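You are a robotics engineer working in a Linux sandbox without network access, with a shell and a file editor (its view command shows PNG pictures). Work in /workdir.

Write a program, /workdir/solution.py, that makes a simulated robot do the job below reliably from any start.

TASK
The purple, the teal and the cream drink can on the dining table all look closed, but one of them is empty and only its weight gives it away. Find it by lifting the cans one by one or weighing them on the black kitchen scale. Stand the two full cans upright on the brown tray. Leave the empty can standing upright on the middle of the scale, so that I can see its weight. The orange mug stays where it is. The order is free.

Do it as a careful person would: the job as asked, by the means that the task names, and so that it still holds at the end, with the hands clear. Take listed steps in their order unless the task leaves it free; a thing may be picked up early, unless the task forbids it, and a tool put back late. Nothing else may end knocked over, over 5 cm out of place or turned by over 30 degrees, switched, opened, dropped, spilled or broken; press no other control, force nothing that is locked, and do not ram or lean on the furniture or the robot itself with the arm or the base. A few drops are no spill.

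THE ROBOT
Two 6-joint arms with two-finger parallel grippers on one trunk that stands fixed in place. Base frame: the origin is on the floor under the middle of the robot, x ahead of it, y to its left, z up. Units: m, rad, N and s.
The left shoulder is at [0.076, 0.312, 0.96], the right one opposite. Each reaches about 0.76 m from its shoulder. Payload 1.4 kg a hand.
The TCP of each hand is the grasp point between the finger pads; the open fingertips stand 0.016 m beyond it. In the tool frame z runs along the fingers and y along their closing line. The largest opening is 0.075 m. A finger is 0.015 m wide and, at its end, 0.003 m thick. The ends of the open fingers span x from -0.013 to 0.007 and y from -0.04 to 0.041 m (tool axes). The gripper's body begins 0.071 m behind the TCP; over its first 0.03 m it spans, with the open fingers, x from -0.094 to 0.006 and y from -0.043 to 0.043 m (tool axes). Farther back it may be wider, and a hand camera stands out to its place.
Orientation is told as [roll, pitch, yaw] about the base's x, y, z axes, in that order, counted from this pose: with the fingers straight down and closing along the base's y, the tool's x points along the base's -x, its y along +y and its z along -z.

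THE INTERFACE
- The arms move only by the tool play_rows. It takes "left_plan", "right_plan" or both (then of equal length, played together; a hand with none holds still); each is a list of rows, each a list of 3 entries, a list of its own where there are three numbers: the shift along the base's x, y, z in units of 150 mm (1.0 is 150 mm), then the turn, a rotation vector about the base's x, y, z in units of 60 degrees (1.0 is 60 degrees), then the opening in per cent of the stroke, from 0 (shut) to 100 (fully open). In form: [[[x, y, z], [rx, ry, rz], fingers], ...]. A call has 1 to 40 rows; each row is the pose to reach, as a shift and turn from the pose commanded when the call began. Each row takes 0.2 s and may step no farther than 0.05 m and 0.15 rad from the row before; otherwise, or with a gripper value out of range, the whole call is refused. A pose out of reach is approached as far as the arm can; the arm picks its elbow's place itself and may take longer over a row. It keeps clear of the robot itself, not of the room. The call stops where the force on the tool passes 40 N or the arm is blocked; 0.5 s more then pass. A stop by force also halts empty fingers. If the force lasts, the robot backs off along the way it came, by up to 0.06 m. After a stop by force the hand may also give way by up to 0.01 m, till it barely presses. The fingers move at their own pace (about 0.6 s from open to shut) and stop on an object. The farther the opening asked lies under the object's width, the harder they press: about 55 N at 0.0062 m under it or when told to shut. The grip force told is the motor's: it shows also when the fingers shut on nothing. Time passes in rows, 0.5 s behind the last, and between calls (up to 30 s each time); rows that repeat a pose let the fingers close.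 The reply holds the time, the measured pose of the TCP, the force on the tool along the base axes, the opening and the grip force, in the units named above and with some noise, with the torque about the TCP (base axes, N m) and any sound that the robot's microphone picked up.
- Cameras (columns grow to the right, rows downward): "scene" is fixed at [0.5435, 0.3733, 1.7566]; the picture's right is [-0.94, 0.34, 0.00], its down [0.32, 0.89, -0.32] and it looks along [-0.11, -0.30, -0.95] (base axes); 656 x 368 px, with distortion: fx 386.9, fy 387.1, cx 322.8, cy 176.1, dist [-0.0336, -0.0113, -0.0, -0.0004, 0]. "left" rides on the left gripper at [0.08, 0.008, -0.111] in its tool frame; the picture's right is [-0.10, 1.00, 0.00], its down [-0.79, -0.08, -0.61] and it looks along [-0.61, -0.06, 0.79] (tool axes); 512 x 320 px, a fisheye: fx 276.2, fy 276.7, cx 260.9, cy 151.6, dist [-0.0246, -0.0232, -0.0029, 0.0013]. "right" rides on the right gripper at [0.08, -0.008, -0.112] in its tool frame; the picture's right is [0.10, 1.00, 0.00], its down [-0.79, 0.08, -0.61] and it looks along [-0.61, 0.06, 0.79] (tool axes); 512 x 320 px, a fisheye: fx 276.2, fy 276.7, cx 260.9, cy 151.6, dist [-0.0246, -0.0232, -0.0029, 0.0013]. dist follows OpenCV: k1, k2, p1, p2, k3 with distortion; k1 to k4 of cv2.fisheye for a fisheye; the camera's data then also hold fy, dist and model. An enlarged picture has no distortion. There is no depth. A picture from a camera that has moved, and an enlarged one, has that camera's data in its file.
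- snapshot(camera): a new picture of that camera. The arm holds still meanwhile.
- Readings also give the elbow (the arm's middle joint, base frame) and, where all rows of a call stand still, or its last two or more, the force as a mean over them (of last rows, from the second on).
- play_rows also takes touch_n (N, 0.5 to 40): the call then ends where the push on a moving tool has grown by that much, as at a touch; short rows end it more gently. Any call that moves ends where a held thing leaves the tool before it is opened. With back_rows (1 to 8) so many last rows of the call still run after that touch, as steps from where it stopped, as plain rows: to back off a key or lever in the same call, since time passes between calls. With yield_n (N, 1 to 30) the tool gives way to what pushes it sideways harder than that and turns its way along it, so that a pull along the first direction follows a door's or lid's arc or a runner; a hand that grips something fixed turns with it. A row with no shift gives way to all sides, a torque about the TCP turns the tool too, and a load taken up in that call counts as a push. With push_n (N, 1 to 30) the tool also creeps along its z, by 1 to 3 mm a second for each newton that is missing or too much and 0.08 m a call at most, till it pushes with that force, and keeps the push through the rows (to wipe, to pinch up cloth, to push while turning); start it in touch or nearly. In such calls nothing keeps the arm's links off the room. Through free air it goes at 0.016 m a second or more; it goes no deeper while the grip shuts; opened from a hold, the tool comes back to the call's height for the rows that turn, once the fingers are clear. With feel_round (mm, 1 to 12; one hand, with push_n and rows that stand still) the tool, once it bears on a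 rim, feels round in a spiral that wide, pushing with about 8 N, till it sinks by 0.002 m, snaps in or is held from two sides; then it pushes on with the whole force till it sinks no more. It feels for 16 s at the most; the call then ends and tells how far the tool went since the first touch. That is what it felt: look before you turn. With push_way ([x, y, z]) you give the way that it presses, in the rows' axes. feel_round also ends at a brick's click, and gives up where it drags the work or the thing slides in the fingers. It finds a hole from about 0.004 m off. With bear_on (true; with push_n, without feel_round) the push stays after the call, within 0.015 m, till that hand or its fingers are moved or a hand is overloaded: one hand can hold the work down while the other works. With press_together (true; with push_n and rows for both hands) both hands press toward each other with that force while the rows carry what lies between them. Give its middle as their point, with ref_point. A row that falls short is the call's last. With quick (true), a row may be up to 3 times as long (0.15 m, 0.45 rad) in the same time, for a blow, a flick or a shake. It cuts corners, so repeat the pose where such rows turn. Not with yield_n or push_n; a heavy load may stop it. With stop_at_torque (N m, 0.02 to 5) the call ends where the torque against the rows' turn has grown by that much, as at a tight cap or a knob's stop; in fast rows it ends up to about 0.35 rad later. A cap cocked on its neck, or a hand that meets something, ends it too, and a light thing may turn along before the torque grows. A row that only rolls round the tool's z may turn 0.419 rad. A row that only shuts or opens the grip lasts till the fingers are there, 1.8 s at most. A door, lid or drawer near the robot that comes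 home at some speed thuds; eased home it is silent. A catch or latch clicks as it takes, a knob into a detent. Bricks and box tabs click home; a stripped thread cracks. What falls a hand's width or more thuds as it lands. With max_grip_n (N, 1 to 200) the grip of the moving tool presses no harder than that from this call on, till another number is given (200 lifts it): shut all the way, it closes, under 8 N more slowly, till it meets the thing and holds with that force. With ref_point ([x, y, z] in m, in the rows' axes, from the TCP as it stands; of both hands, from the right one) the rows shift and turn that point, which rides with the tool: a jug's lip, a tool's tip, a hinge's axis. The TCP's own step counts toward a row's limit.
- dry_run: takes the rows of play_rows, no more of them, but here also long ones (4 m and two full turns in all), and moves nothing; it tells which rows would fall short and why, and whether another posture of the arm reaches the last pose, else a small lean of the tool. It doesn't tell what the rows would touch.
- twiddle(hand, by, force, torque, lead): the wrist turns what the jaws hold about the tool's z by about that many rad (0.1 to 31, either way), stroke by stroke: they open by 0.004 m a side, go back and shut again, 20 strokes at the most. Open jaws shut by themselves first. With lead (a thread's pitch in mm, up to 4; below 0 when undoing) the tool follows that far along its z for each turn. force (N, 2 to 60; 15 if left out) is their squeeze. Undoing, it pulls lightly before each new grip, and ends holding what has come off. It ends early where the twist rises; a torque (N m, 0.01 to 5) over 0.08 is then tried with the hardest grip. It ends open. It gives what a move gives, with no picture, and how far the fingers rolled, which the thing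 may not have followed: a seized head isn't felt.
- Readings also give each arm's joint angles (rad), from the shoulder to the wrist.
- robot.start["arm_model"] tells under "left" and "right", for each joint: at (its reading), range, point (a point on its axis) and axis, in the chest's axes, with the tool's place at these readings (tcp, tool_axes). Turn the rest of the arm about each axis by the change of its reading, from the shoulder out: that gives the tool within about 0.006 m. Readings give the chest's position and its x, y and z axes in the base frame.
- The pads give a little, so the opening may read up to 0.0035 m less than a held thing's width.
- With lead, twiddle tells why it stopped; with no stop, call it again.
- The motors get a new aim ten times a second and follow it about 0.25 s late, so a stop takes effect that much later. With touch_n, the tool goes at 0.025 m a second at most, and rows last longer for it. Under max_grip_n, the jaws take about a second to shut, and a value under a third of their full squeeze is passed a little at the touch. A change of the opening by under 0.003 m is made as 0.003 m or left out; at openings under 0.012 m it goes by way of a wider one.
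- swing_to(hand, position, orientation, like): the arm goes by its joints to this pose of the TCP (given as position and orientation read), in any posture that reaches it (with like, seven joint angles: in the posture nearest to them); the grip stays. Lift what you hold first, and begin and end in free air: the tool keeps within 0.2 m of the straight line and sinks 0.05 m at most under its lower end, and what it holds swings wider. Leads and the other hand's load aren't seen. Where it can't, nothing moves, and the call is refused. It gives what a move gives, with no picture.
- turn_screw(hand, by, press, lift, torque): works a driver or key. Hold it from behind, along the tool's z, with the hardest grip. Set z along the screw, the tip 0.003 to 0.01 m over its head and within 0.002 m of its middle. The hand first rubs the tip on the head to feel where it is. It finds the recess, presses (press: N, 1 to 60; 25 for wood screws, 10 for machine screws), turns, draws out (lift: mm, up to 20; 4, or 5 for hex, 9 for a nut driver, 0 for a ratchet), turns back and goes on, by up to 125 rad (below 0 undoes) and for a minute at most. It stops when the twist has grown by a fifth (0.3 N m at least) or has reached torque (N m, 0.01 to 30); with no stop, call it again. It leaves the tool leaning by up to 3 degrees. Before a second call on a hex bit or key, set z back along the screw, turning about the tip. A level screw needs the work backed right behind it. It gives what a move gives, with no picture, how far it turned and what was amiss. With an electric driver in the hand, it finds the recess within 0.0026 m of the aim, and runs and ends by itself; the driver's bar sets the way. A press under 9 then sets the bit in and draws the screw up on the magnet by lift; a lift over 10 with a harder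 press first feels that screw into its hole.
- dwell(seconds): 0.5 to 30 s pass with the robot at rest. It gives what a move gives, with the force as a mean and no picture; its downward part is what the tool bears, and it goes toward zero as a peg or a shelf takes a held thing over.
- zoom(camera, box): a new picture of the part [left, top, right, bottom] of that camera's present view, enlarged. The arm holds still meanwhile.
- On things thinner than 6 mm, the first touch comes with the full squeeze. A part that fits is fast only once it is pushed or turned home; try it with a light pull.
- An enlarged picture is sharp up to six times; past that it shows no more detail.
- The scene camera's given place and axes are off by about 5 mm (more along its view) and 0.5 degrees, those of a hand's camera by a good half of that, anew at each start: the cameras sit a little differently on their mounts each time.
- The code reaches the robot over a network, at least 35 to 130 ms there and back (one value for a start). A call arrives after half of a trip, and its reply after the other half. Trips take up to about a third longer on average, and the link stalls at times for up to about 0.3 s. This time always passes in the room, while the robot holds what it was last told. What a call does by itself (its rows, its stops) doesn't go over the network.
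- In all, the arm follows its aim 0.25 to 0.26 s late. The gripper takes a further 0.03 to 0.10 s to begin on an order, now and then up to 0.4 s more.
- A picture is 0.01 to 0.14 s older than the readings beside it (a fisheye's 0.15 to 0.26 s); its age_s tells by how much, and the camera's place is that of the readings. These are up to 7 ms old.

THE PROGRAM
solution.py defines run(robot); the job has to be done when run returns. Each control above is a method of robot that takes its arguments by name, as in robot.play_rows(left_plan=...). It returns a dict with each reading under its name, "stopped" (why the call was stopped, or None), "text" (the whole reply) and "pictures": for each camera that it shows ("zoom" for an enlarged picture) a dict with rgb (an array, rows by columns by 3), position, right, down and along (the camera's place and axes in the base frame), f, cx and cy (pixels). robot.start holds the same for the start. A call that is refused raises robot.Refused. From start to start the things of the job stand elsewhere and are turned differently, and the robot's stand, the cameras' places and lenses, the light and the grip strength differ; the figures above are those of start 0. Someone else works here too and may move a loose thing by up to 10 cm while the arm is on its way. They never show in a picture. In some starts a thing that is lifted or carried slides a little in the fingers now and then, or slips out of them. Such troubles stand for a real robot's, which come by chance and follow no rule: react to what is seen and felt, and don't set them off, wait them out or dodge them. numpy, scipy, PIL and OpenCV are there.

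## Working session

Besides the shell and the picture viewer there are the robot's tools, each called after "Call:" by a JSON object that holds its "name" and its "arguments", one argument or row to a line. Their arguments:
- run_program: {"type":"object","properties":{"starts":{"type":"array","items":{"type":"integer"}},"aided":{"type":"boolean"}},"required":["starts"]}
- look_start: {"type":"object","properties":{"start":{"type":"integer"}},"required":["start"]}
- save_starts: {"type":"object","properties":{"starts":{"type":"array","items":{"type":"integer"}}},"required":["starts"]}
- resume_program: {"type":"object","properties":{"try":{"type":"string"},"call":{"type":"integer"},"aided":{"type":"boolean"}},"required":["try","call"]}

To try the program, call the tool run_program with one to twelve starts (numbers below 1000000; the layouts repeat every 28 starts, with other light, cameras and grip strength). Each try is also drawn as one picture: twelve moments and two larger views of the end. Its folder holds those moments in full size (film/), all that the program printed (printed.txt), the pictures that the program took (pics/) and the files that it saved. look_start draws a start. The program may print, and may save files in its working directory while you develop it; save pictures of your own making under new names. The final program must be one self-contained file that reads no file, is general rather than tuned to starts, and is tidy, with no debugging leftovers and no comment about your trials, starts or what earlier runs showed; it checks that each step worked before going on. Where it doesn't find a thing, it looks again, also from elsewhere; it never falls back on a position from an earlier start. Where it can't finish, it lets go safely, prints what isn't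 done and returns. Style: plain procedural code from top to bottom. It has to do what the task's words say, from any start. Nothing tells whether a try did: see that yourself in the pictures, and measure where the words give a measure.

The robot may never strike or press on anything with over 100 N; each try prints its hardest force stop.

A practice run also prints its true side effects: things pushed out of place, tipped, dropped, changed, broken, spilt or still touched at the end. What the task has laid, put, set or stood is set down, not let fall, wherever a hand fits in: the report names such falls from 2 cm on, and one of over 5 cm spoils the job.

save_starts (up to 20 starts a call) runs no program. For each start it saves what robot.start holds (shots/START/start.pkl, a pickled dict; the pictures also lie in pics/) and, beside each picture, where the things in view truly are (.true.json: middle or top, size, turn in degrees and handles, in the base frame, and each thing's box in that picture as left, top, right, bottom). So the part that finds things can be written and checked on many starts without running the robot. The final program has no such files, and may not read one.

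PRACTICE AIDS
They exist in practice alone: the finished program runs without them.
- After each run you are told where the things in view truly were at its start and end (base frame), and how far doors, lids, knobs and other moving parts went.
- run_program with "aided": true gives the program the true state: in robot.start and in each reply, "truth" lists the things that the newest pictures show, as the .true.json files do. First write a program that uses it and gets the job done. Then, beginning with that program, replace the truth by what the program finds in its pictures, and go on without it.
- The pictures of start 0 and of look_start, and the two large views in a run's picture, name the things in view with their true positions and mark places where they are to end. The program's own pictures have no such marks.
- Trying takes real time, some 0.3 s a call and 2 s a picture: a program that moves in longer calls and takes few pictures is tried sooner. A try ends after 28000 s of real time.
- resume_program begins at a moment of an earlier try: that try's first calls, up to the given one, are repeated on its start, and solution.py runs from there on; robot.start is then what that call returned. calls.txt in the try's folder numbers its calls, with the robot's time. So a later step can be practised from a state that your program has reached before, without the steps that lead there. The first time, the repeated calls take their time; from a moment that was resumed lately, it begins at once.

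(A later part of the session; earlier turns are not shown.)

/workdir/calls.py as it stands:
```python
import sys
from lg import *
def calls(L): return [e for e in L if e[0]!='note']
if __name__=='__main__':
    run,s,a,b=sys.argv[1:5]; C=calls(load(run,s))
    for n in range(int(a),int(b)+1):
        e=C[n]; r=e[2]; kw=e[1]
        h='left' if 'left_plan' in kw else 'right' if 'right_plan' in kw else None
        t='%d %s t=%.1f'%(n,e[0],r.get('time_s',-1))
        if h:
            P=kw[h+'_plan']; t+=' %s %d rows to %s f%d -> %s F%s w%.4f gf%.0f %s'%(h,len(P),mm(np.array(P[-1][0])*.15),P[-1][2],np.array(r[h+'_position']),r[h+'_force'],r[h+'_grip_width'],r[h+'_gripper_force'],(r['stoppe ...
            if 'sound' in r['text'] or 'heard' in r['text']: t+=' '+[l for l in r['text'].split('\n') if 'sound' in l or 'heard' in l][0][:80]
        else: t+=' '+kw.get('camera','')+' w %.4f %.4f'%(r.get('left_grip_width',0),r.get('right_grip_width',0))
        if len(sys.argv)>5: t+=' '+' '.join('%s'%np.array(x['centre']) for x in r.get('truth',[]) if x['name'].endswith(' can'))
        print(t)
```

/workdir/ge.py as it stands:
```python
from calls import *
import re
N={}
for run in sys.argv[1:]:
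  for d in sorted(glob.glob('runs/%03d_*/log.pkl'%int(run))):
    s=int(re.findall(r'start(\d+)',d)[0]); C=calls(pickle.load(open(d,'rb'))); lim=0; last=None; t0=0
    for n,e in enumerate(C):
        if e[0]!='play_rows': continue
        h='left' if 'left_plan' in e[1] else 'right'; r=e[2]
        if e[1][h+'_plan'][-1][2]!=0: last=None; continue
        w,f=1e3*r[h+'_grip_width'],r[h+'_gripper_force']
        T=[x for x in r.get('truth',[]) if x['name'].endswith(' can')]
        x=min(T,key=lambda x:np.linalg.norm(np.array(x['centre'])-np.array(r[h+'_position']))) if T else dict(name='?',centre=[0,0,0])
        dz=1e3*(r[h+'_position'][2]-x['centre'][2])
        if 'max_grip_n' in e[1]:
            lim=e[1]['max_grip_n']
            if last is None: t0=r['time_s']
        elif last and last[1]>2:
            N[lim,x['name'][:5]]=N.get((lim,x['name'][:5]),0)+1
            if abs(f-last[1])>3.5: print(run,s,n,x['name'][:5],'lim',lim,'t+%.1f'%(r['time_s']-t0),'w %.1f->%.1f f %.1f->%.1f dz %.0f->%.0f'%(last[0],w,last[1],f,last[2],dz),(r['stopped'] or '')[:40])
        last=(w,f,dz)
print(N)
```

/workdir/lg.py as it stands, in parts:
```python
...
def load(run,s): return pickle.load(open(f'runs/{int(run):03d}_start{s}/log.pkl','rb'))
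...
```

Call:
{"name": "run_program", "arguments": {
  "starts": [215,207,200,202,220,205,224,225,226,227],
  "aided": true
}}

```text
start 215: the program ran to its end; ended at 203 s after 151 calls; force stops 0; side effects: none; picture: runs/024_start215/film.png
truly, at the start (base frame, m): drink can middle [0.387, 0.234, 0.808], turned -25.0 degrees; amenity tray middle [0.631, 0.192, 0.758], turned 10.0 degrees; drink can middle [0.429, -0.088, 0.808], turned 151.0 degrees; empty can middle [0.33, 0.103, 0.808], turned 107.0 degrees; kitchen scale pan top [0.58, -0.081, 0.765], turned 180.0 degrees; kitchen scale tare button middle [0.525, 0.023, 0.766], slid to -0.0 (shut 0.0, open 0.002); kitchen scale middle [0.58, -0.063, 0.756], turned 180.0 degrees
truly, at the end (base frame, m): drink can middle [0.67, 0.196, 0.813], turned -2.0 degrees; amenity tray middle [0.631, 0.192, 0.758], turned 10.0 degrees; drink can middle [0.581, 0.173, 0.813], turned -166.0 degrees; empty can middle [0.581, -0.083, 0.826], turned 91.0 degrees; kitchen scale pan top [0.58, -0.081, 0.765], turned 180.0 degrees
truly, parts that move: kitchen scale tare button slides from 0 (shut) to 2 (open) mm: -0 at the start, -0 to -0 on the way, -0 at the end
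Done: the full cans stand on the tray and the empty one on the scale.

start 207: the program ran to its end; ended at 304 s after 233 calls; force stops 0; side effects: none; picture: runs/024_start207/film.png
truly, at the start (base frame, m): drink can middle [0.33, 0.115, 0.808], turned -107.0 degrees; amenity tray middle [0.65, 0.165, 0.758], turned -164.0 degrees; drink can middle [0.306, -0.124, 0.808], turned -111.0 degrees; empty can middle [0.403, -0.095, 0.808], turned 180.0 degrees; kitchen scale pan top [0.58, -0.131, 0.765], turned 180.0 degrees; kitchen scale tare button middle [0.525, -0.027, 0.766], slid to -0.0 (shut 0.0, open 0.002); kitchen scale middle [0.58, -0.113, 0.756], turned 180.0 degrees
truly, at the end (base frame, m): drink can middle [0.696, 0.182, 0.813], turned -78.0 degrees; amenity tray middle [0.65, 0.165, 0.758], turned -164.0 degrees; drink can middle [0.605, 0.153, 0.813], turned -37.0 degrees; empty can middle [0.581, -0.132, 0.826], turned 148.0 degrees; kitchen scale pan top [0.58, -0.131, 0.765], turned 180.0 degrees
truly, parts that move: kitchen scale tare button slides from 0 (shut) to 2 (open) mm: -0 at the start, -0 to -0 on the way, -0 at the end
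Setback: the can is not where it was seen
Setback: the can slipped out of the fingers
Setback: the can slipped out of the fingers
Done: the full cans stand on the tray and the empty one on the scale.

start 200: the program ran to its end; ended at 217 s after 156 calls; force stops 0; side effects: none; picture: runs/024_start200/film.png
truly, at the start (base frame, m): drink can middle [0.312, 0.199, 0.808], turned -51.0 degrees; amenity tray middle [0.649, 0.163, 0.758], turned 171.0 degrees; drink can middle [0.32, -0.05, 0.808], turned -89.0 degrees; empty can middle [0.415, 0.027, 0.808], turned -66.0 degrees; kitchen scale pan top [0.58, -0.081, 0.765], turned 180.0 degrees; kitchen scale tare button middle [0.525, 0.023, 0.766], slid to -0.0 (shut 0.0, open 0.002); kitchen scale middle [0.58, -0.063, 0.756], turned 180.0 degrees
truly, at the end (base frame, m): drink can middle [0.694, 0.161, 0.813], turned -3.0 degrees; amenity tray middle [0.649, 0.163, 0.758], turned 170.0 degrees; drink can middle [0.603, 0.166, 0.813], turned -39.0 degrees; empty can middle [0.58, -0.082, 0.826], turned -82.0 degrees; kitchen scale pan top [0.58, -0.081, 0.765], turned -180.0 degrees
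truly, parts that move: kitchen scale tare button slides from 0 (shut) to 2 (open) mm: -0 at the start, -0 to -0 on the way, -0 at the end
Setback: the can is not where it was seen
Done: the full cans stand on the tray and the empty one on the scale.

start 202: the program ran to its end; ended at 201 s after 146 calls; force stops 0; side effects: none; picture: runs/024_start202/film.png
truly, at the start (base frame, m): drink can middle [0.496, 0.126, 0.808], turned -140.0 degrees; amenity tray middle [0.7, 0.215, 0.758], turned 11.0 degrees; drink can middle [0.485, -0.077, 0.808], turned -140.0 degrees; empty can middle [0.381, 0.035, 0.808], turned -134.0 degrees; kitchen scale pan top [0.63, -0.081, 0.765], turned 180.0 degrees; kitchen scale tare button middle [0.575, 0.023, 0.766], slid to -0.0 (shut 0.0, open 0.002)
truly, at the end (base frame, m): drink can middle [0.749, 0.221, 0.813], turned -106.0 degrees; amenity tray middle [0.7, 0.215, 0.758], turned 11.0 degrees; drink can middle [0.654, 0.2, 0.813], turned -108.0 degrees; empty can middle [0.636, -0.084, 0.826], turned -150.0 degrees; kitchen scale pan top [0.63, -0.081, 0.765], turned 180.0 degrees
truly, parts that move: kitchen scale tare button slides from 0 (shut) to 2 (open) mm: -0 at the start, -0 to -0 on the way, -0 at the end
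Done: the full cans stand on the tray and the empty one on the scale.

start 220: the program ran to its end; ended at 225 s after 159 calls; force stops 0; side effects: none; picture: runs/024_start220/film.png
truly, at the start (base frame, m): drink can middle [0.308, 0.189, 0.808], turned 169.0 degrees; amenity tray middle [0.656, 0.171, 0.758], turned -169.0 degrees; drink can middle [0.375, -0.154, 0.808], turned 2.0 degrees; empty can middle [0.382, 0.021, 0.808], turned -107.0 degrees; kitchen scale pan top [0.58, -0.081, 0.765], turned 180.0 degrees; kitchen scale tare button middle [0.525, 0.023, 0.766], slid to -0.0 (shut 0.0, open 0.002); kitchen scale middle [0.58, -0.063, 0.756], turned 180.0 degrees
truly, at the end (base frame, m): drink can middle [0.691, 0.195, 0.813], turned -143.0 degrees; amenity tray middle [0.656, 0.171, 0.758], turned -169.0 degrees; drink can middle [0.605, 0.159, 0.813], turned 53.0 degrees; empty can middle [0.578, -0.078, 0.826], turned -150.0 degrees; kitchen scale pan top [0.58, -0.081, 0.765], turned 180.0 degrees
truly, parts that move: kitchen scale tare button slides from 0 (shut) to 2 (open) mm: -0 at the start, -0 to -0 on the way, -0 at the end
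Setback: the can is not where it was seen
Done: the full cans stand on the tray and the empty one on the scale.

start 205: the program ran to its end; ended at 266 s after 189 calls; force stops 0; side effects: none; picture: runs/024_start205/film.png
truly, at the start (base frame, m): drink can middle [0.33, 0.172, 0.808], turned -89.0 degrees; amenity tray middle [0.73, 0.136, 0.758], turned -174.0 degrees; drink can middle [0.431, -0.055, 0.808], turned -122.0 degrees; empty can middle [0.326, 0.057, 0.808], turned 14.0 degrees; kitchen scale pan top [0.58, -0.131, 0.765], turned -180.0 degrees; kitchen scale tare button middle [0.525, -0.027, 0.766], slid to -0.0 (shut 0.0, open 0.002); kitchen scale middle [0.58, -0.113, 0.756], turned -180.0 degrees
truly, at the end (base frame, m): drink can middle [0.739, 0.145, 0.813], turned -41.0 degrees; amenity tray middle [0.73, 0.136, 0.758], turned -174.0 degrees; drink can middle [0.662, 0.142, 0.813], turned -86.0 degrees; empty can middle [0.575, -0.127, 0.826], turned -20.0 degrees
truly, parts that move: kitchen scale tare button slides from 0 (shut) to 2 (open) mm: -0 at the start, -0 to -0 on the way, -0 at the end
Done: the full cans stand on the tray and the empty one on the scale.

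start 224: the program ran to its end; ended at 194 s after 145 calls; force stops 0; side effects: none; picture: runs/024_start224/film.png
truly, at the start (base frame, m): drink can middle [0.44, 0.163, 0.808], turned 156.0 degrees; amenity tray middle [0.648, 0.211, 0.758], turned 153.0 degrees; drink can middle [0.445, -0.126, 0.808], turned 49.0 degrees; empty can middle [0.383, 0.03, 0.808], turned -151.0 degrees; kitchen scale pan top [0.63, -0.081, 0.765], turned 180.0 degrees; kitchen scale tare button middle [0.575, 0.023, 0.766], slid to -0.0 (shut 0.0, open 0.002); kitchen scale middle [0.63, -0.063, 0.756], turned 180.0 degrees
truly, at the end (base frame, m): drink can middle [0.697, 0.182, 0.813], turned 165.0 degrees; amenity tray middle [0.648, 0.211, 0.758], turned 153.0 degrees; drink can middle [0.618, 0.225, 0.813], turned 90.0 degrees; empty can middle [0.632, -0.086, 0.826], turned -156.0 degrees; kitchen scale pan top [0.63, -0.081, 0.765], turned 180.0 degrees
truly, parts that move: kitchen scale tare button slides from 0 (shut) to 2 (open) mm: -0 at the start, -0 to -0 on the way, -0 at the end
Done: the full cans stand on the tray and the empty one on the scale.

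start 225: the program ran to its end; ended at 239 s after 165 calls; force stops 0; side effects: none; picture: runs/024_start225/film.png
truly, at the start (base frame, m): drink can middle [0.367, 0.144, 0.808], turned 137.0 degrees; amenity tray middle [0.698, 0.111, 0.758], turned -176.0 degrees; drink can middle [0.36, -0.101, 0.808], turned -168.0 degrees; empty can middle [0.395, 0.021, 0.808], turned 94.0 degrees; kitchen scale pan top [0.63, -0.181, 0.765], turned 180.0 degrees; kitchen scale tare button middle [0.575, -0.077, 0.766], slid to -0.0 (shut 0.0, open 0.002); kitchen scale middle [0.63, -0.163, 0.756], turned 180.0 degrees
truly, at the end (base frame, m): drink can middle [0.732, 0.117, 0.813], turned 176.0 degrees; amenity tray middle [0.698, 0.111, 0.758], turned -176.0 degrees; drink can middle [0.648, 0.103, 0.813], turned -126.0 degrees; empty can middle [0.632, -0.185, 0.826], turned 93.0 degrees; kitchen scale pan top [0.63, -0.181, 0.765], turned 180.0 degrees
truly, parts that move: kitchen scale tare button slides from 0 (shut) to 2 (open) mm: -0 at the start, -0 to -0 on the way, -0 at the end
Setback: the can is not where it was seen
Done: the full cans stand on the tray and the empty one on the scale.

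start 226: the program ran to its end; ended at 218 s after 157 calls; force stops 0; side effects: none; picture: runs/024_start226/film.png
truly, at the start (base frame, m): drink can middle [0.438, 0.14, 0.808], turned -50.0 degrees; amenity tray middle [0.685, 0.1, 0.758], turned 16.0 degrees; drink can middle [0.471, -0.103, 0.808], turned 12.0 degrees; empty can middle [0.422, 0.007, 0.808], turned 130.0 degrees; kitchen scale pan top [0.63, -0.181, 0.765], turned 180.0 degrees; kitchen scale tare button middle [0.575, -0.077, 0.766], slid to -0.0 (shut 0.0, open 0.002); kitchen scale middle [0.63, -0.163, 0.756], turned 180.0 degrees
truly, at the end (base frame, m): drink can middle [0.742, 0.098, 0.813], turned -5.0 degrees; amenity tray middle [0.685, 0.1, 0.758], turned 16.0 degrees; drink can middle [0.645, 0.078, 0.813], turned 40.0 degrees; empty can middle [0.633, -0.176, 0.826], turned 131.0 degrees; kitchen scale pan top [0.63, -0.181, 0.765], turned 180.0 degrees
truly, parts that move: kitchen scale tare button slides from 0 (shut) to 2 (open) mm: -0 at the start, -0 to -0 on the way, -0 at the end
Done: the full cans stand on the tray and the empty one on the scale.

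start 227: the program ran to its end; ended at 206 s after 143 calls; force stops 0; side effects: none; picture: runs/024_start227/film.png
truly, at the start (base frame, m): drink can middle [0.364, 0.114, 0.808], turned 86.0 degrees; amenity tray middle [0.66, 0.15, 0.758], turned -1.0 degrees; drink can middle [0.472, -0.122, 0.808], turned -109.0 degrees; empty can middle [0.413, -0.003, 0.808], turned -56.0 degrees; kitchen scale pan top [0.63, -0.131, 0.765], turned 180.0 degrees; kitchen scale tare button middle [0.575, -0.027, 0.766], slid to -0.0 (shut 0.0, open 0.002); kitchen scale middle [0.63, -0.113, 0.756], turned 180.0 degrees
truly, at the end (base frame, m): drink can middle [0.705, 0.152, 0.813], turned 121.0 degrees; amenity tray middle [0.66, 0.15, 0.758], turned -1.0 degrees; drink can middle [0.609, 0.151, 0.813], turned -79.0 degrees; empty can middle [0.631, -0.126, 0.826], turned -47.0 degrees; kitchen scale pan top [0.63, -0.131, 0.765], turned 180.0 degrees
truly, parts that move: kitchen scale tare button slides from 0 (shut) to 2 (open) mm: -0 at the start, -0 to -0 on the way, -0 at the end
Done: the full cans stand on the tray and the empty one on the scale.
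```

```bash
cd /workdir && python ge.py 24; cat > hs.py <<'E'
from lg import *
import re
full=[];empty=[];F={}
for run in sys.argv[1:]:
  for d in sorted(glob.glob('runs/%03d_*/log.pkl'%int(run))):
    s=int(re.findall(r'start(\d+)',d)[0]); L=pickle.load(open(d,'rb')); k=0; prev=None
    for e in L:
        if e[0]=='note' and e[1][0]=='heft':
            _,h,r,dz,W=e[1]
            if prev is not None and r['time_s']-prev<4 and 'truth' in r:
                x=min([x for x in r['truth'] if x['name'].endswith(' can')],key=lambda x:np.linalg.norm(np.array(x['centre'])-np.array(r[h+'_position'])))
                (empty if 'empty' in x['name'] else full).append((round(float(W),2),s,r[h+'_gripper_force'],round(1e3*r[h+'_grip_width'],1)))
            prev=r['time_s']
full.sort();empty.sort()
print('full',len(full),full[:5],full[-1]); print('empty',len(empty),empty[0],empty[-4:])
print('empty force',sorted(x[2] for x in empty)[-5:],sorted(x[2] for x in empty)[:3],'width',sorted(x[3] for x in empty)[:5])
E
python hs.py 24; python hs.py 14 20 21 22 23
```

```text
24 207 138 drink lim 25 t+13.1 w 64.8->40.7 f 23.6->0.1 dz 37->97 stopped in row 4 (left hand): the held t
24 207 171 drink lim 25 t+11.6 w 65.3->36.0 f 24.1->0.0 dz 37->103 stopped in row 7 (left hand): the held t
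24 225 88 empty lim 13 t+4.3 w 64.5->64.3 f 8.0->15.6 dz 24->25 
{(13, 'drink'): 46, (25, 'drink'): 304, (13, 'empty'): 163}
full 23 [(3.04, 215, 9.7, 64.9), (3.15, 205, 14.5, 65.1), (3.16, 227, 10.2, 65.4), (3.21, 207, 14.5, 65.6), (3.23, 215, 10.1, 65.3)] (4.05, 227, 9.3, 65.1)
empty 10 (-0.25, 202, 9.9, 64.4) [(0.21, 200, 12.4, 63.4), (0.3, 205, 10.4, 62.5), (0.35, 215, 12.5, 63.6), (0.62, 226, 12.6, 63.5)]
empty force [12.5, 12.6, 12.8, 12.9, 15.6] [7.5, 9.7, 9.9] width [62.5, 62.7, 63.4, 63.5, 63.6]
full 98 [(2.35, 215, 10.5, 64.9), (2.59, 68, 16.7, 65.1), (2.69, 92, 16.8, 63.3), (2.7, 219, 10.6, 65.0), (2.75, 208, 17.3, 65.4)] (4.57, 206, 17.1, 65.1)
empty 47 (-0.42, 205, 4.5, 64.0) [(0.7, 57, 15.9, 61.3), (0.79, 68, 16.6, 62.1), (0.93, 200, 16.3, 59.8), (1.04, 213, 8.1, 63.9)]
empty force [17.5, 17.5, 17.7, 18.0, 18.4] [4.5, 5.3, 5.6] width [56.8, 59.8, 60.5, 61.3, 62.1]
```

Call:
{"name": "run_program", "arguments": {
  "starts": [228,229,230,231,232,233,234,235,236,237,238,239],
  "aided": true
}}

```text
start 228: the program ran to its end; ended at 220 s after 159 calls; force stops 0; side effects: none; picture: runs/025_start228/film.png
truly, at the start (base frame, m): drink can middle [0.312, 0.199, 0.808], turned -51.0 degrees; amenity tray middle [0.649, 0.163, 0.758], turned 170.0 degrees; drink can middle [0.32, -0.05, 0.808], turned -89.0 degrees; empty can middle [0.415, 0.027, 0.808], turned -66.0 degrees; kitchen scale pan top [0.58, -0.081, 0.765], turned 180.0 degrees; kitchen scale tare button middle [0.525, 0.023, 0.766], slid to -0.0 (shut 0.0, open 0.002); kitchen scale middle [0.58, -0.063, 0.756], turned 180.0 degrees
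truly, at the end (base frame, m): drink can middle [0.703, 0.169, 0.813], turned -20.0 degrees; amenity tray middle [0.649, 0.163, 0.758], turned 170.0 degrees; drink can middle [0.604, 0.168, 0.813], turned -43.0 degrees; empty can middle [0.582, -0.082, 0.826], turned -35.0 degrees; kitchen scale pan top [0.58, -0.081, 0.765], turned 180.0 degrees
truly, parts that move: kitchen scale tare button slides from 0 (shut) to 2 (open) mm: -0 at the start, -0 to -0 on the way, -0 at the end
Setback: the can is not where it was seen
Done: the full cans stand on the tray and the empty one on the scale.

start 229: the program ran to its end; ended at 200 s after 148 calls; force stops 0; side effects: none; picture: runs/025_start229/film.png
truly, at the start (base frame, m): drink can middle [0.402, 0.131, 0.808], turned -35.0 degrees; amenity tray middle [0.642, 0.162, 0.758], turned 155.0 degrees; drink can middle [0.312, -0.202, 0.808], turned 126.0 degrees; empty can middle [0.331, -0.078, 0.808], turned -146.0 degrees; kitchen scale pan top [0.58, -0.131, 0.765], turned 180.0 degrees; kitchen scale tare button middle [0.525, -0.027, 0.766], slid to -0.0 (shut 0.0, open 0.002); kitchen scale middle [0.58, -0.113, 0.756], turned 180.0 degrees
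truly, at the end (base frame, m): drink can middle [0.685, 0.139, 0.813], turned -24.0 degrees; amenity tray middle [0.642, 0.162, 0.758], turned 155.0 degrees; drink can middle [0.601, 0.181, 0.813], turned 176.0 degrees; empty can middle [0.573, -0.124, 0.826], turned -165.0 degrees; kitchen scale pan top [0.58, -0.131, 0.765], turned 180.0 degrees
truly, parts that move: kitchen scale tare button slides from 0 (shut) to 2 (open) mm: -0 at the start, -0 to -0 on the way, -0 at the end
Done: the full cans stand on the tray and the empty one on the scale.

start 230: the program ran to its end; ended at 191 s after 144 calls; force stops 0; side effects: none; picture: runs/025_start230/film.png
truly, at the start (base frame, m): drink can middle [0.496, 0.126, 0.808], turned -140.0 degrees; amenity tray middle [0.7, 0.215, 0.758], turned 11.0 degrees; drink can middle [0.485, -0.077, 0.808], turned -140.0 degrees; empty can middle [0.381, 0.035, 0.808], turned -134.0 degrees; kitchen scale pan top [0.63, -0.081, 0.765], turned 180.0 degrees; kitchen scale tare button middle [0.575, 0.023, 0.766], slid to -0.0 (shut 0.0, open 0.002); kitchen scale middle [0.63, -0.063, 0.756], turned 180.0 degrees
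truly, at the end (base frame, m): drink can middle [0.747, 0.227, 0.813], turned -116.0 degrees; amenity tray middle [0.7, 0.215, 0.758], turned 11.0 degrees; drink can middle [0.658, 0.204, 0.813], turned -108.0 degrees; empty can middle [0.635, -0.082, 0.826], turned -139.0 degrees; kitchen scale pan top [0.63, -0.081, 0.765], turned 180.0 degrees
truly, parts that move: kitchen scale tare button slides from 0 (shut) to 2 (open) mm: -0 at the start, -0 to -0 on the way, -0 at the end
Done: the full cans stand on the tray and the empty one on the scale.

start 231: the program ran to its end; ended at 223 s after 154 calls; force stops 0; side effects: none; picture: runs/025_start231/film.png
truly, at the start (base frame, m): drink can middle [0.455, 0.067, 0.808], turned -42.0 degrees; amenity tray middle [0.751, 0.093, 0.758], turned -157.0 degrees; drink can middle [0.441, -0.196, 0.808], turned 139.0 degrees; empty can middle [0.465, -0.046, 0.808], turned -18.0 degrees; kitchen scale pan top [0.63, -0.181, 0.765], turned 180.0 degrees; kitchen scale tare button middle [0.575, -0.077, 0.766], slid to -0.0 (shut 0.0, open 0.002); kitchen scale middle [0.63, -0.163, 0.756], turned 180.0 degrees
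truly, at the end (base frame, m): drink can middle [0.734, 0.111, 0.813], turned -13.0 degrees; amenity tray middle [0.751, 0.093, 0.758], turned -157.0 degrees; drink can middle [0.7, 0.048, 0.813], turned 142.0 degrees; empty can middle [0.63, -0.176, 0.826], turned -18.0 degrees; kitchen scale pan top [0.63, -0.181, 0.765], turned 180.0 degrees
truly, parts that move: kitchen scale tare button slides from 0 (shut) to 2 (open) mm: -0 at the start, -0 to -0 on the way, -0 at the end
Setback: the can is not where it was seen
Done: the full cans stand on the tray and the empty one on the scale.

start 232: the program ran to its end; ended at 321 s after 223 calls; force stops 0; side effects: none; picture: runs/025_start232/film.png
truly, at the start (base frame, m): drink can middle [0.337, 0.153, 0.808], turned 161.0 degrees; amenity tray middle [0.547, 0.137, 0.758], turned 1.0 degrees; drink can middle [0.352, -0.206, 0.808], turned 106.0 degrees; empty can middle [0.407, -0.071, 0.808], turned -8.0 degrees; kitchen scale pan top [0.58, -0.181, 0.765], turned 180.0 degrees; kitchen scale tare button middle [0.525, -0.077, 0.766], slid to -0.0 (shut 0.0, open 0.002); kitchen scale middle [0.58, -0.163, 0.756], turned 180.0 degrees
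truly, at the end (base frame, m): drink can middle [0.578, 0.141, 0.813], turned -170.0 degrees; amenity tray middle [0.557, 0.137, 0.758], turned 1.0 degrees; drink can middle [0.491, 0.127, 0.813], turned -172.0 degrees; empty can middle [0.578, -0.181, 0.826], turned -9.0 degrees; kitchen scale pan top [0.58, -0.181, 0.765], turned 180.0 degrees
truly, parts that move: kitchen scale tare button slides from 0 (shut) to 2 (open) mm: -0 at the start, -0 to -0 on the way, -0 at the end
Setback: the can is not where it was seen
Setback: the can slipped out of the fingers
Setback: the can slipped out of the fingers
Done: the full cans stand on the tray and the empty one on the scale.

start 233: the program ran to its end; ended at 264 s after 189 calls; force stops 0; side effects: none; picture: runs/025_start233/film.png
truly, at the start (base frame, m): drink can middle [0.33, 0.172, 0.808], turned -89.0 degrees; amenity tray middle [0.73, 0.136, 0.758], turned -174.0 degrees; drink can middle [0.431, -0.055, 0.808], turned -122.0 degrees; empty can middle [0.326, 0.057, 0.808], turned 14.0 degrees; kitchen scale pan top [0.58, -0.131, 0.765], turned 180.0 degrees; kitchen scale tare button middle [0.525, -0.027, 0.766], slid to -0.0 (shut 0.0, open 0.002); kitchen scale middle [0.58, -0.113, 0.756], turned 180.0 degrees
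truly, at the end (base frame, m): drink can middle [0.738, 0.148, 0.813], turned -56.0 degrees; amenity tray middle [0.73, 0.136, 0.758], turned -174.0 degrees; drink can middle [0.662, 0.147, 0.813], turned -83.0 degrees; empty can middle [0.582, -0.127, 0.826], turned -22.0 degrees
truly, parts that move: kitchen scale tare button slides from 0 (shut) to 2 (open) mm: -0 at the start, -0 to -0 on the way, -0 at the end
Done: the full cans stand on the tray and the empty one on the scale.

start 234: the program ran to its end; ended at 211 s after 150 calls; force stops 0; side effects: none; picture: runs/025_start234/film.png
truly, at the start (base frame, m): drink can middle [0.324, 0.116, 0.808], turned 172.0 degrees; amenity tray middle [0.689, 0.103, 0.758], turned 177.0 degrees; drink can middle [0.35, -0.14, 0.808], turned 115.0 degrees; empty can middle [0.309, -0.005, 0.808], turned -168.0 degrees; kitchen scale pan top [0.58, -0.131, 0.765], turned 180.0 degrees; kitchen scale tare button middle [0.525, -0.027, 0.766], slid to -0.0 (shut 0.0, open 0.002); kitchen scale middle [0.58, -0.113, 0.756], turned 180.0 degrees
truly, at the end (base frame, m): drink can middle [0.728, 0.107, 0.813], turned -136.0 degrees; amenity tray middle [0.689, 0.103, 0.758], turned 177.0 degrees; drink can middle [0.637, 0.103, 0.813], turned 151.0 degrees; empty can middle [0.577, -0.128, 0.826], turned 151.0 degrees; kitchen scale pan top [0.58, -0.131, 0.765], turned 180.0 degrees
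truly, parts that move: kitchen scale tare button slides from 0 (shut) to 2 (open) mm: -0 at the start, -0 to -0 on the way, -0 at the end
Done: the full cans stand on the tray and the empty one on the scale.

start 235: the program ran to its end; ended at 204 s after 142 calls; force stops 0; side effects: none; picture: runs/025_start235/film.png
truly, at the start (base frame, m): drink can middle [0.33, 0.115, 0.808], turned -107.0 degrees; amenity tray middle [0.65, 0.165, 0.758], turned -164.0 degrees; drink can middle [0.306, -0.124, 0.808], turned -111.0 degrees; empty can middle [0.403, -0.095, 0.808], turned 180.0 degrees; kitchen scale pan top [0.58, -0.131, 0.765], turned 180.0 degrees; kitchen scale tare button middle [0.525, -0.027, 0.766], slid to -0.0 (shut 0.0, open 0.002); kitchen scale middle [0.58, -0.113, 0.756], turned 180.0 degrees
truly, at the end (base frame, m): drink can middle [0.691, 0.185, 0.813], turned -63.0 degrees; amenity tray middle [0.65, 0.165, 0.758], turned -164.0 degrees; drink can middle [0.6, 0.151, 0.813], turned -56.0 degrees; empty can middle [0.585, -0.128, 0.826], turned 148.0 degrees; kitchen scale pan top [0.58, -0.131, 0.765], turned 180.0 degrees
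truly, parts that move: kitchen scale tare button slides from 0 (shut) to 2 (open) mm: -0 at the start, -0 to -0 on the way, -0 at the end
Done: the full cans stand on the tray and the empty one on the scale.

start 236: the program ran to its end; ended at 506 s after 377 calls; force stops 0; side effects: drink can tipped; drink can on the floor; picture: runs/025_start236/film.png
truly, at the start (base frame, m): drink can middle [0.383, 0.151, 0.808], turned -104.0 degrees; amenity tray middle [0.608, 0.191, 0.758], turned 15.0 degrees; drink can middle [0.356, -0.04, 0.808], turned -118.0 degrees; empty can middle [0.4, 0.057, 0.808], turned -180.0 degrees; kitchen scale pan top [0.58, -0.081, 0.765], turned 180.0 degrees; kitchen scale tare button middle [0.525, 0.023, 0.766], slid to -0.0 (shut 0.0, open 0.002); kitchen scale middle [0.58, -0.063, 0.756], turned 180.0 degrees
truly, at the end (base frame, m): drink can middle [0.651, 0.205, 0.813], turned -55.0 degrees; amenity tray middle [0.608, 0.191, 0.758], turned 15.0 degrees; drink can middle [0.412, -0.427, 0.038], turned 160.0 degrees; empty can middle [0.586, -0.075, 0.826], turned -136.0 degrees; kitchen scale pan top [0.58, -0.081, 0.765], turned 180.0 degrees
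truly, parts that move: kitchen scale tare button slides from 0 (shut) to 2 (open) mm: -0 at the start, -0 to -0 on the way, -0 at the end
Setback: the can slipped out of the fingers
Setback: only 2 of the cans were found standing
Setback: only 2 of the cans were found standing
Setback: only 2 of the cans were found standing
Setback: only 2 of the cans were found standing
Setback: only 2 of the cans were found standing
Not done: 1 of the full cans not seen standing on the tray.

start 237: the program ran to its end; ended at 202 s after 147 calls; force stops 0; side effects: none; picture: runs/025_start237/film.png
truly, at the start (base frame, m): drink can middle [0.324, 0.143, 0.808], turned 108.0 degrees; amenity tray middle [0.547, 0.122, 0.758], turned 174.0 degrees; drink can middle [0.338, -0.174, 0.808], turned 63.0 degrees; empty can middle [0.408, -0.035, 0.808], turned -22.0 degrees; kitchen scale pan top [0.58, -0.131, 0.765], turned 180.0 degrees; kitchen scale tare button middle [0.525, -0.027, 0.766], slid to -0.0 (shut 0.0, open 0.002); kitchen scale middle [0.58, -0.113, 0.756], turned 180.0 degrees
truly, at the end (base frame, m): drink can middle [0.596, 0.114, 0.813], turned 151.0 degrees; amenity tray middle [0.547, 0.122, 0.758], turned 174.0 degrees; drink can middle [0.5, 0.122, 0.813], turned 101.0 degrees; empty can middle [0.578, -0.132, 0.826], turned -32.0 degrees; kitchen scale pan top [0.58, -0.131, 0.765], turned 180.0 degrees
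truly, parts that move: kitchen scale tare button slides from 0 (shut) to 2 (open) mm: -0 at the start, -0 to -0 on the way, -0 at the end
Done: the full cans stand on the tray and the empty one on the scale.

start 238: the program ran to its end; ended at 228 s after 164 calls; force stops 0; side effects: none; picture: runs/025_start238/film.png
truly, at the start (base frame, m): drink can middle [0.393, 0.179, 0.808], turned 42.0 degrees; amenity tray middle [0.724, 0.18, 0.758], turned 175.0 degrees; drink can middle [0.372, -0.093, 0.808], turned -10.0 degrees; empty can middle [0.352, 0.037, 0.808], turned -18.0 degrees; kitchen scale pan top [0.58, -0.081, 0.765], turned 180.0 degrees; kitchen scale tare button middle [0.525, 0.023, 0.766], slid to -0.0 (shut 0.0, open 0.002); kitchen scale middle [0.58, -0.063, 0.756], turned 180.0 degrees
truly, at the end (base frame, m): drink can middle [0.746, 0.193, 0.813], turned 74.0 degrees; amenity tray middle [0.724, 0.18, 0.758], turned 175.0 degrees; drink can middle [0.668, 0.177, 0.813], turned 42.0 degrees; empty can middle [0.582, -0.074, 0.826], turned -45.0 degrees
truly, parts that move: kitchen scale tare button slides from 0 (shut) to 2 (open) mm: -0 at the start, -0 to -0 on the way, -0 at the end
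Setback: the can is not where it was seen
Done: the full cans stand on the tray and the empty one on the scale.

start 239: the program ran to its end; ended at 375 s after 264 calls; force stops 0; side effects: drink can tipped; picture: runs/025_start239/film.png
truly, at the start (base frame, m): drink can middle [0.434, 0.252, 0.808], turned -102.0 degrees; amenity tray middle [0.656, 0.182, 0.758], turned 178.0 degrees; drink can middle [0.427, -0.092, 0.808], turned -53.0 degrees; empty can middle [0.445, 0.109, 0.808], turned -12.0 degrees; kitchen scale pan top [0.58, -0.081, 0.765], turned 180.0 degrees; kitchen scale tare button middle [0.525, 0.023, 0.766], slid to -0.0 (shut 0.0, open 0.002); kitchen scale middle [0.58, -0.063, 0.756], turned 180.0 degrees
truly, at the end (base frame, m): drink can middle [0.574, 0.229, 0.795], turned -110.0 degrees; amenity tray middle [0.658, 0.181, 0.758], turned 178.0 degrees; drink can middle [0.427, -0.092, 0.808], turned -53.0 degrees; empty can middle [0.445, 0.109, 0.808], turned -12.0 degrees; kitchen scale pan top [0.58, -0.081, 0.765], turned 180.0 degrees
truly, parts that move: kitchen scale tare button slides from 0 (shut) to 2 (open) mm: -0 at the start, -0 to -0 on the way, -0 at the end
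Setback: the can slipped out of the fingers
Setback: only 2 of the cans were found standing
Setback: only 2 of the cans were found standing
Setback: only 2 of the cans were found standing
Setback: only 2 of the cans were found standing
Setback: only 2 of the cans were found standing
Not done: the empty can was not seen standing on the middle of the scale.
Not done: 2 of the full cans not seen standing on the tray.
```

```bash
cd /workdir && ls && ls runs | tail -5 && python ge.py 25
```

```text
ang.py
bev.pkl
bev.py
bev2.py
bset.pkl
bset.py
bt.py
calls.py
clean.py
cs2.py
cs3.py
cs4.py
cset.py
dbg.py
dbg_box.py
dbg_heft.py
dbg_look.py
dbg_void.py
e1.py
e10.py
e11.py
e12.py
e13.py
e14.py
e2.py
e3.py
e4.py
e5.py
e6.py
e7.py
e8.py
e9.py
ed.py
errdata.pkl
errfit.py
errmodel.py
errmodel2.py
exp
final.py
fr.py
fr2.py
gd.py
ge.py
gf.py
gr.py
hov.py
hov2.py
hs.py
kin.py
lay.py
lg.py
main.py
mont.py
mugt.py
offl.py
ov.py
per.py
pics
plc.py
rel.py
runs
scn.py
scn2.py
shots
sl.py
slips.py
solution.py
start0
stats.py
t1.py
tab.py
tr.py
viz.py
zset.pkl
zset.py
zt.py
025_start235
025_start236
025_start237
025_start238
025_start239
25 232 37 drink lim 13 t+3.2 w 65.1->66.3 f 10.4->0.2 dz 27->51 
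25 232 136 drink lim 25 t+11.7 w 64.0->26.9 f 21.6->0.0 dz 47->116 stopped in row 5 (left hand): the held t
25 232 167 drink lim 25 t+11.2 w 65.1->49.1 f 21.3->0.1 dz 38->97 stopped in row 10 (left hand): the held 
25 236 121 drink lim 25 t+12.3 w 65.5->49.9 f 23.1->0.0 dz 46->120 stopped in row 4 (left hand): the held t
25 238 137 drink lim 25 t+10.6 w 65.5->65.0 f 26.9->23.1 dz 44->43 
25 239 29 drink lim 25 t+10.1 w 65.2->45.4 f 22.7->0.2 dz 37->118 stopped in row 7 (left hand): the held t
{(13, 'drink'): 51, (25, 'drink'): 321, (13, 'empty'): 180}
```

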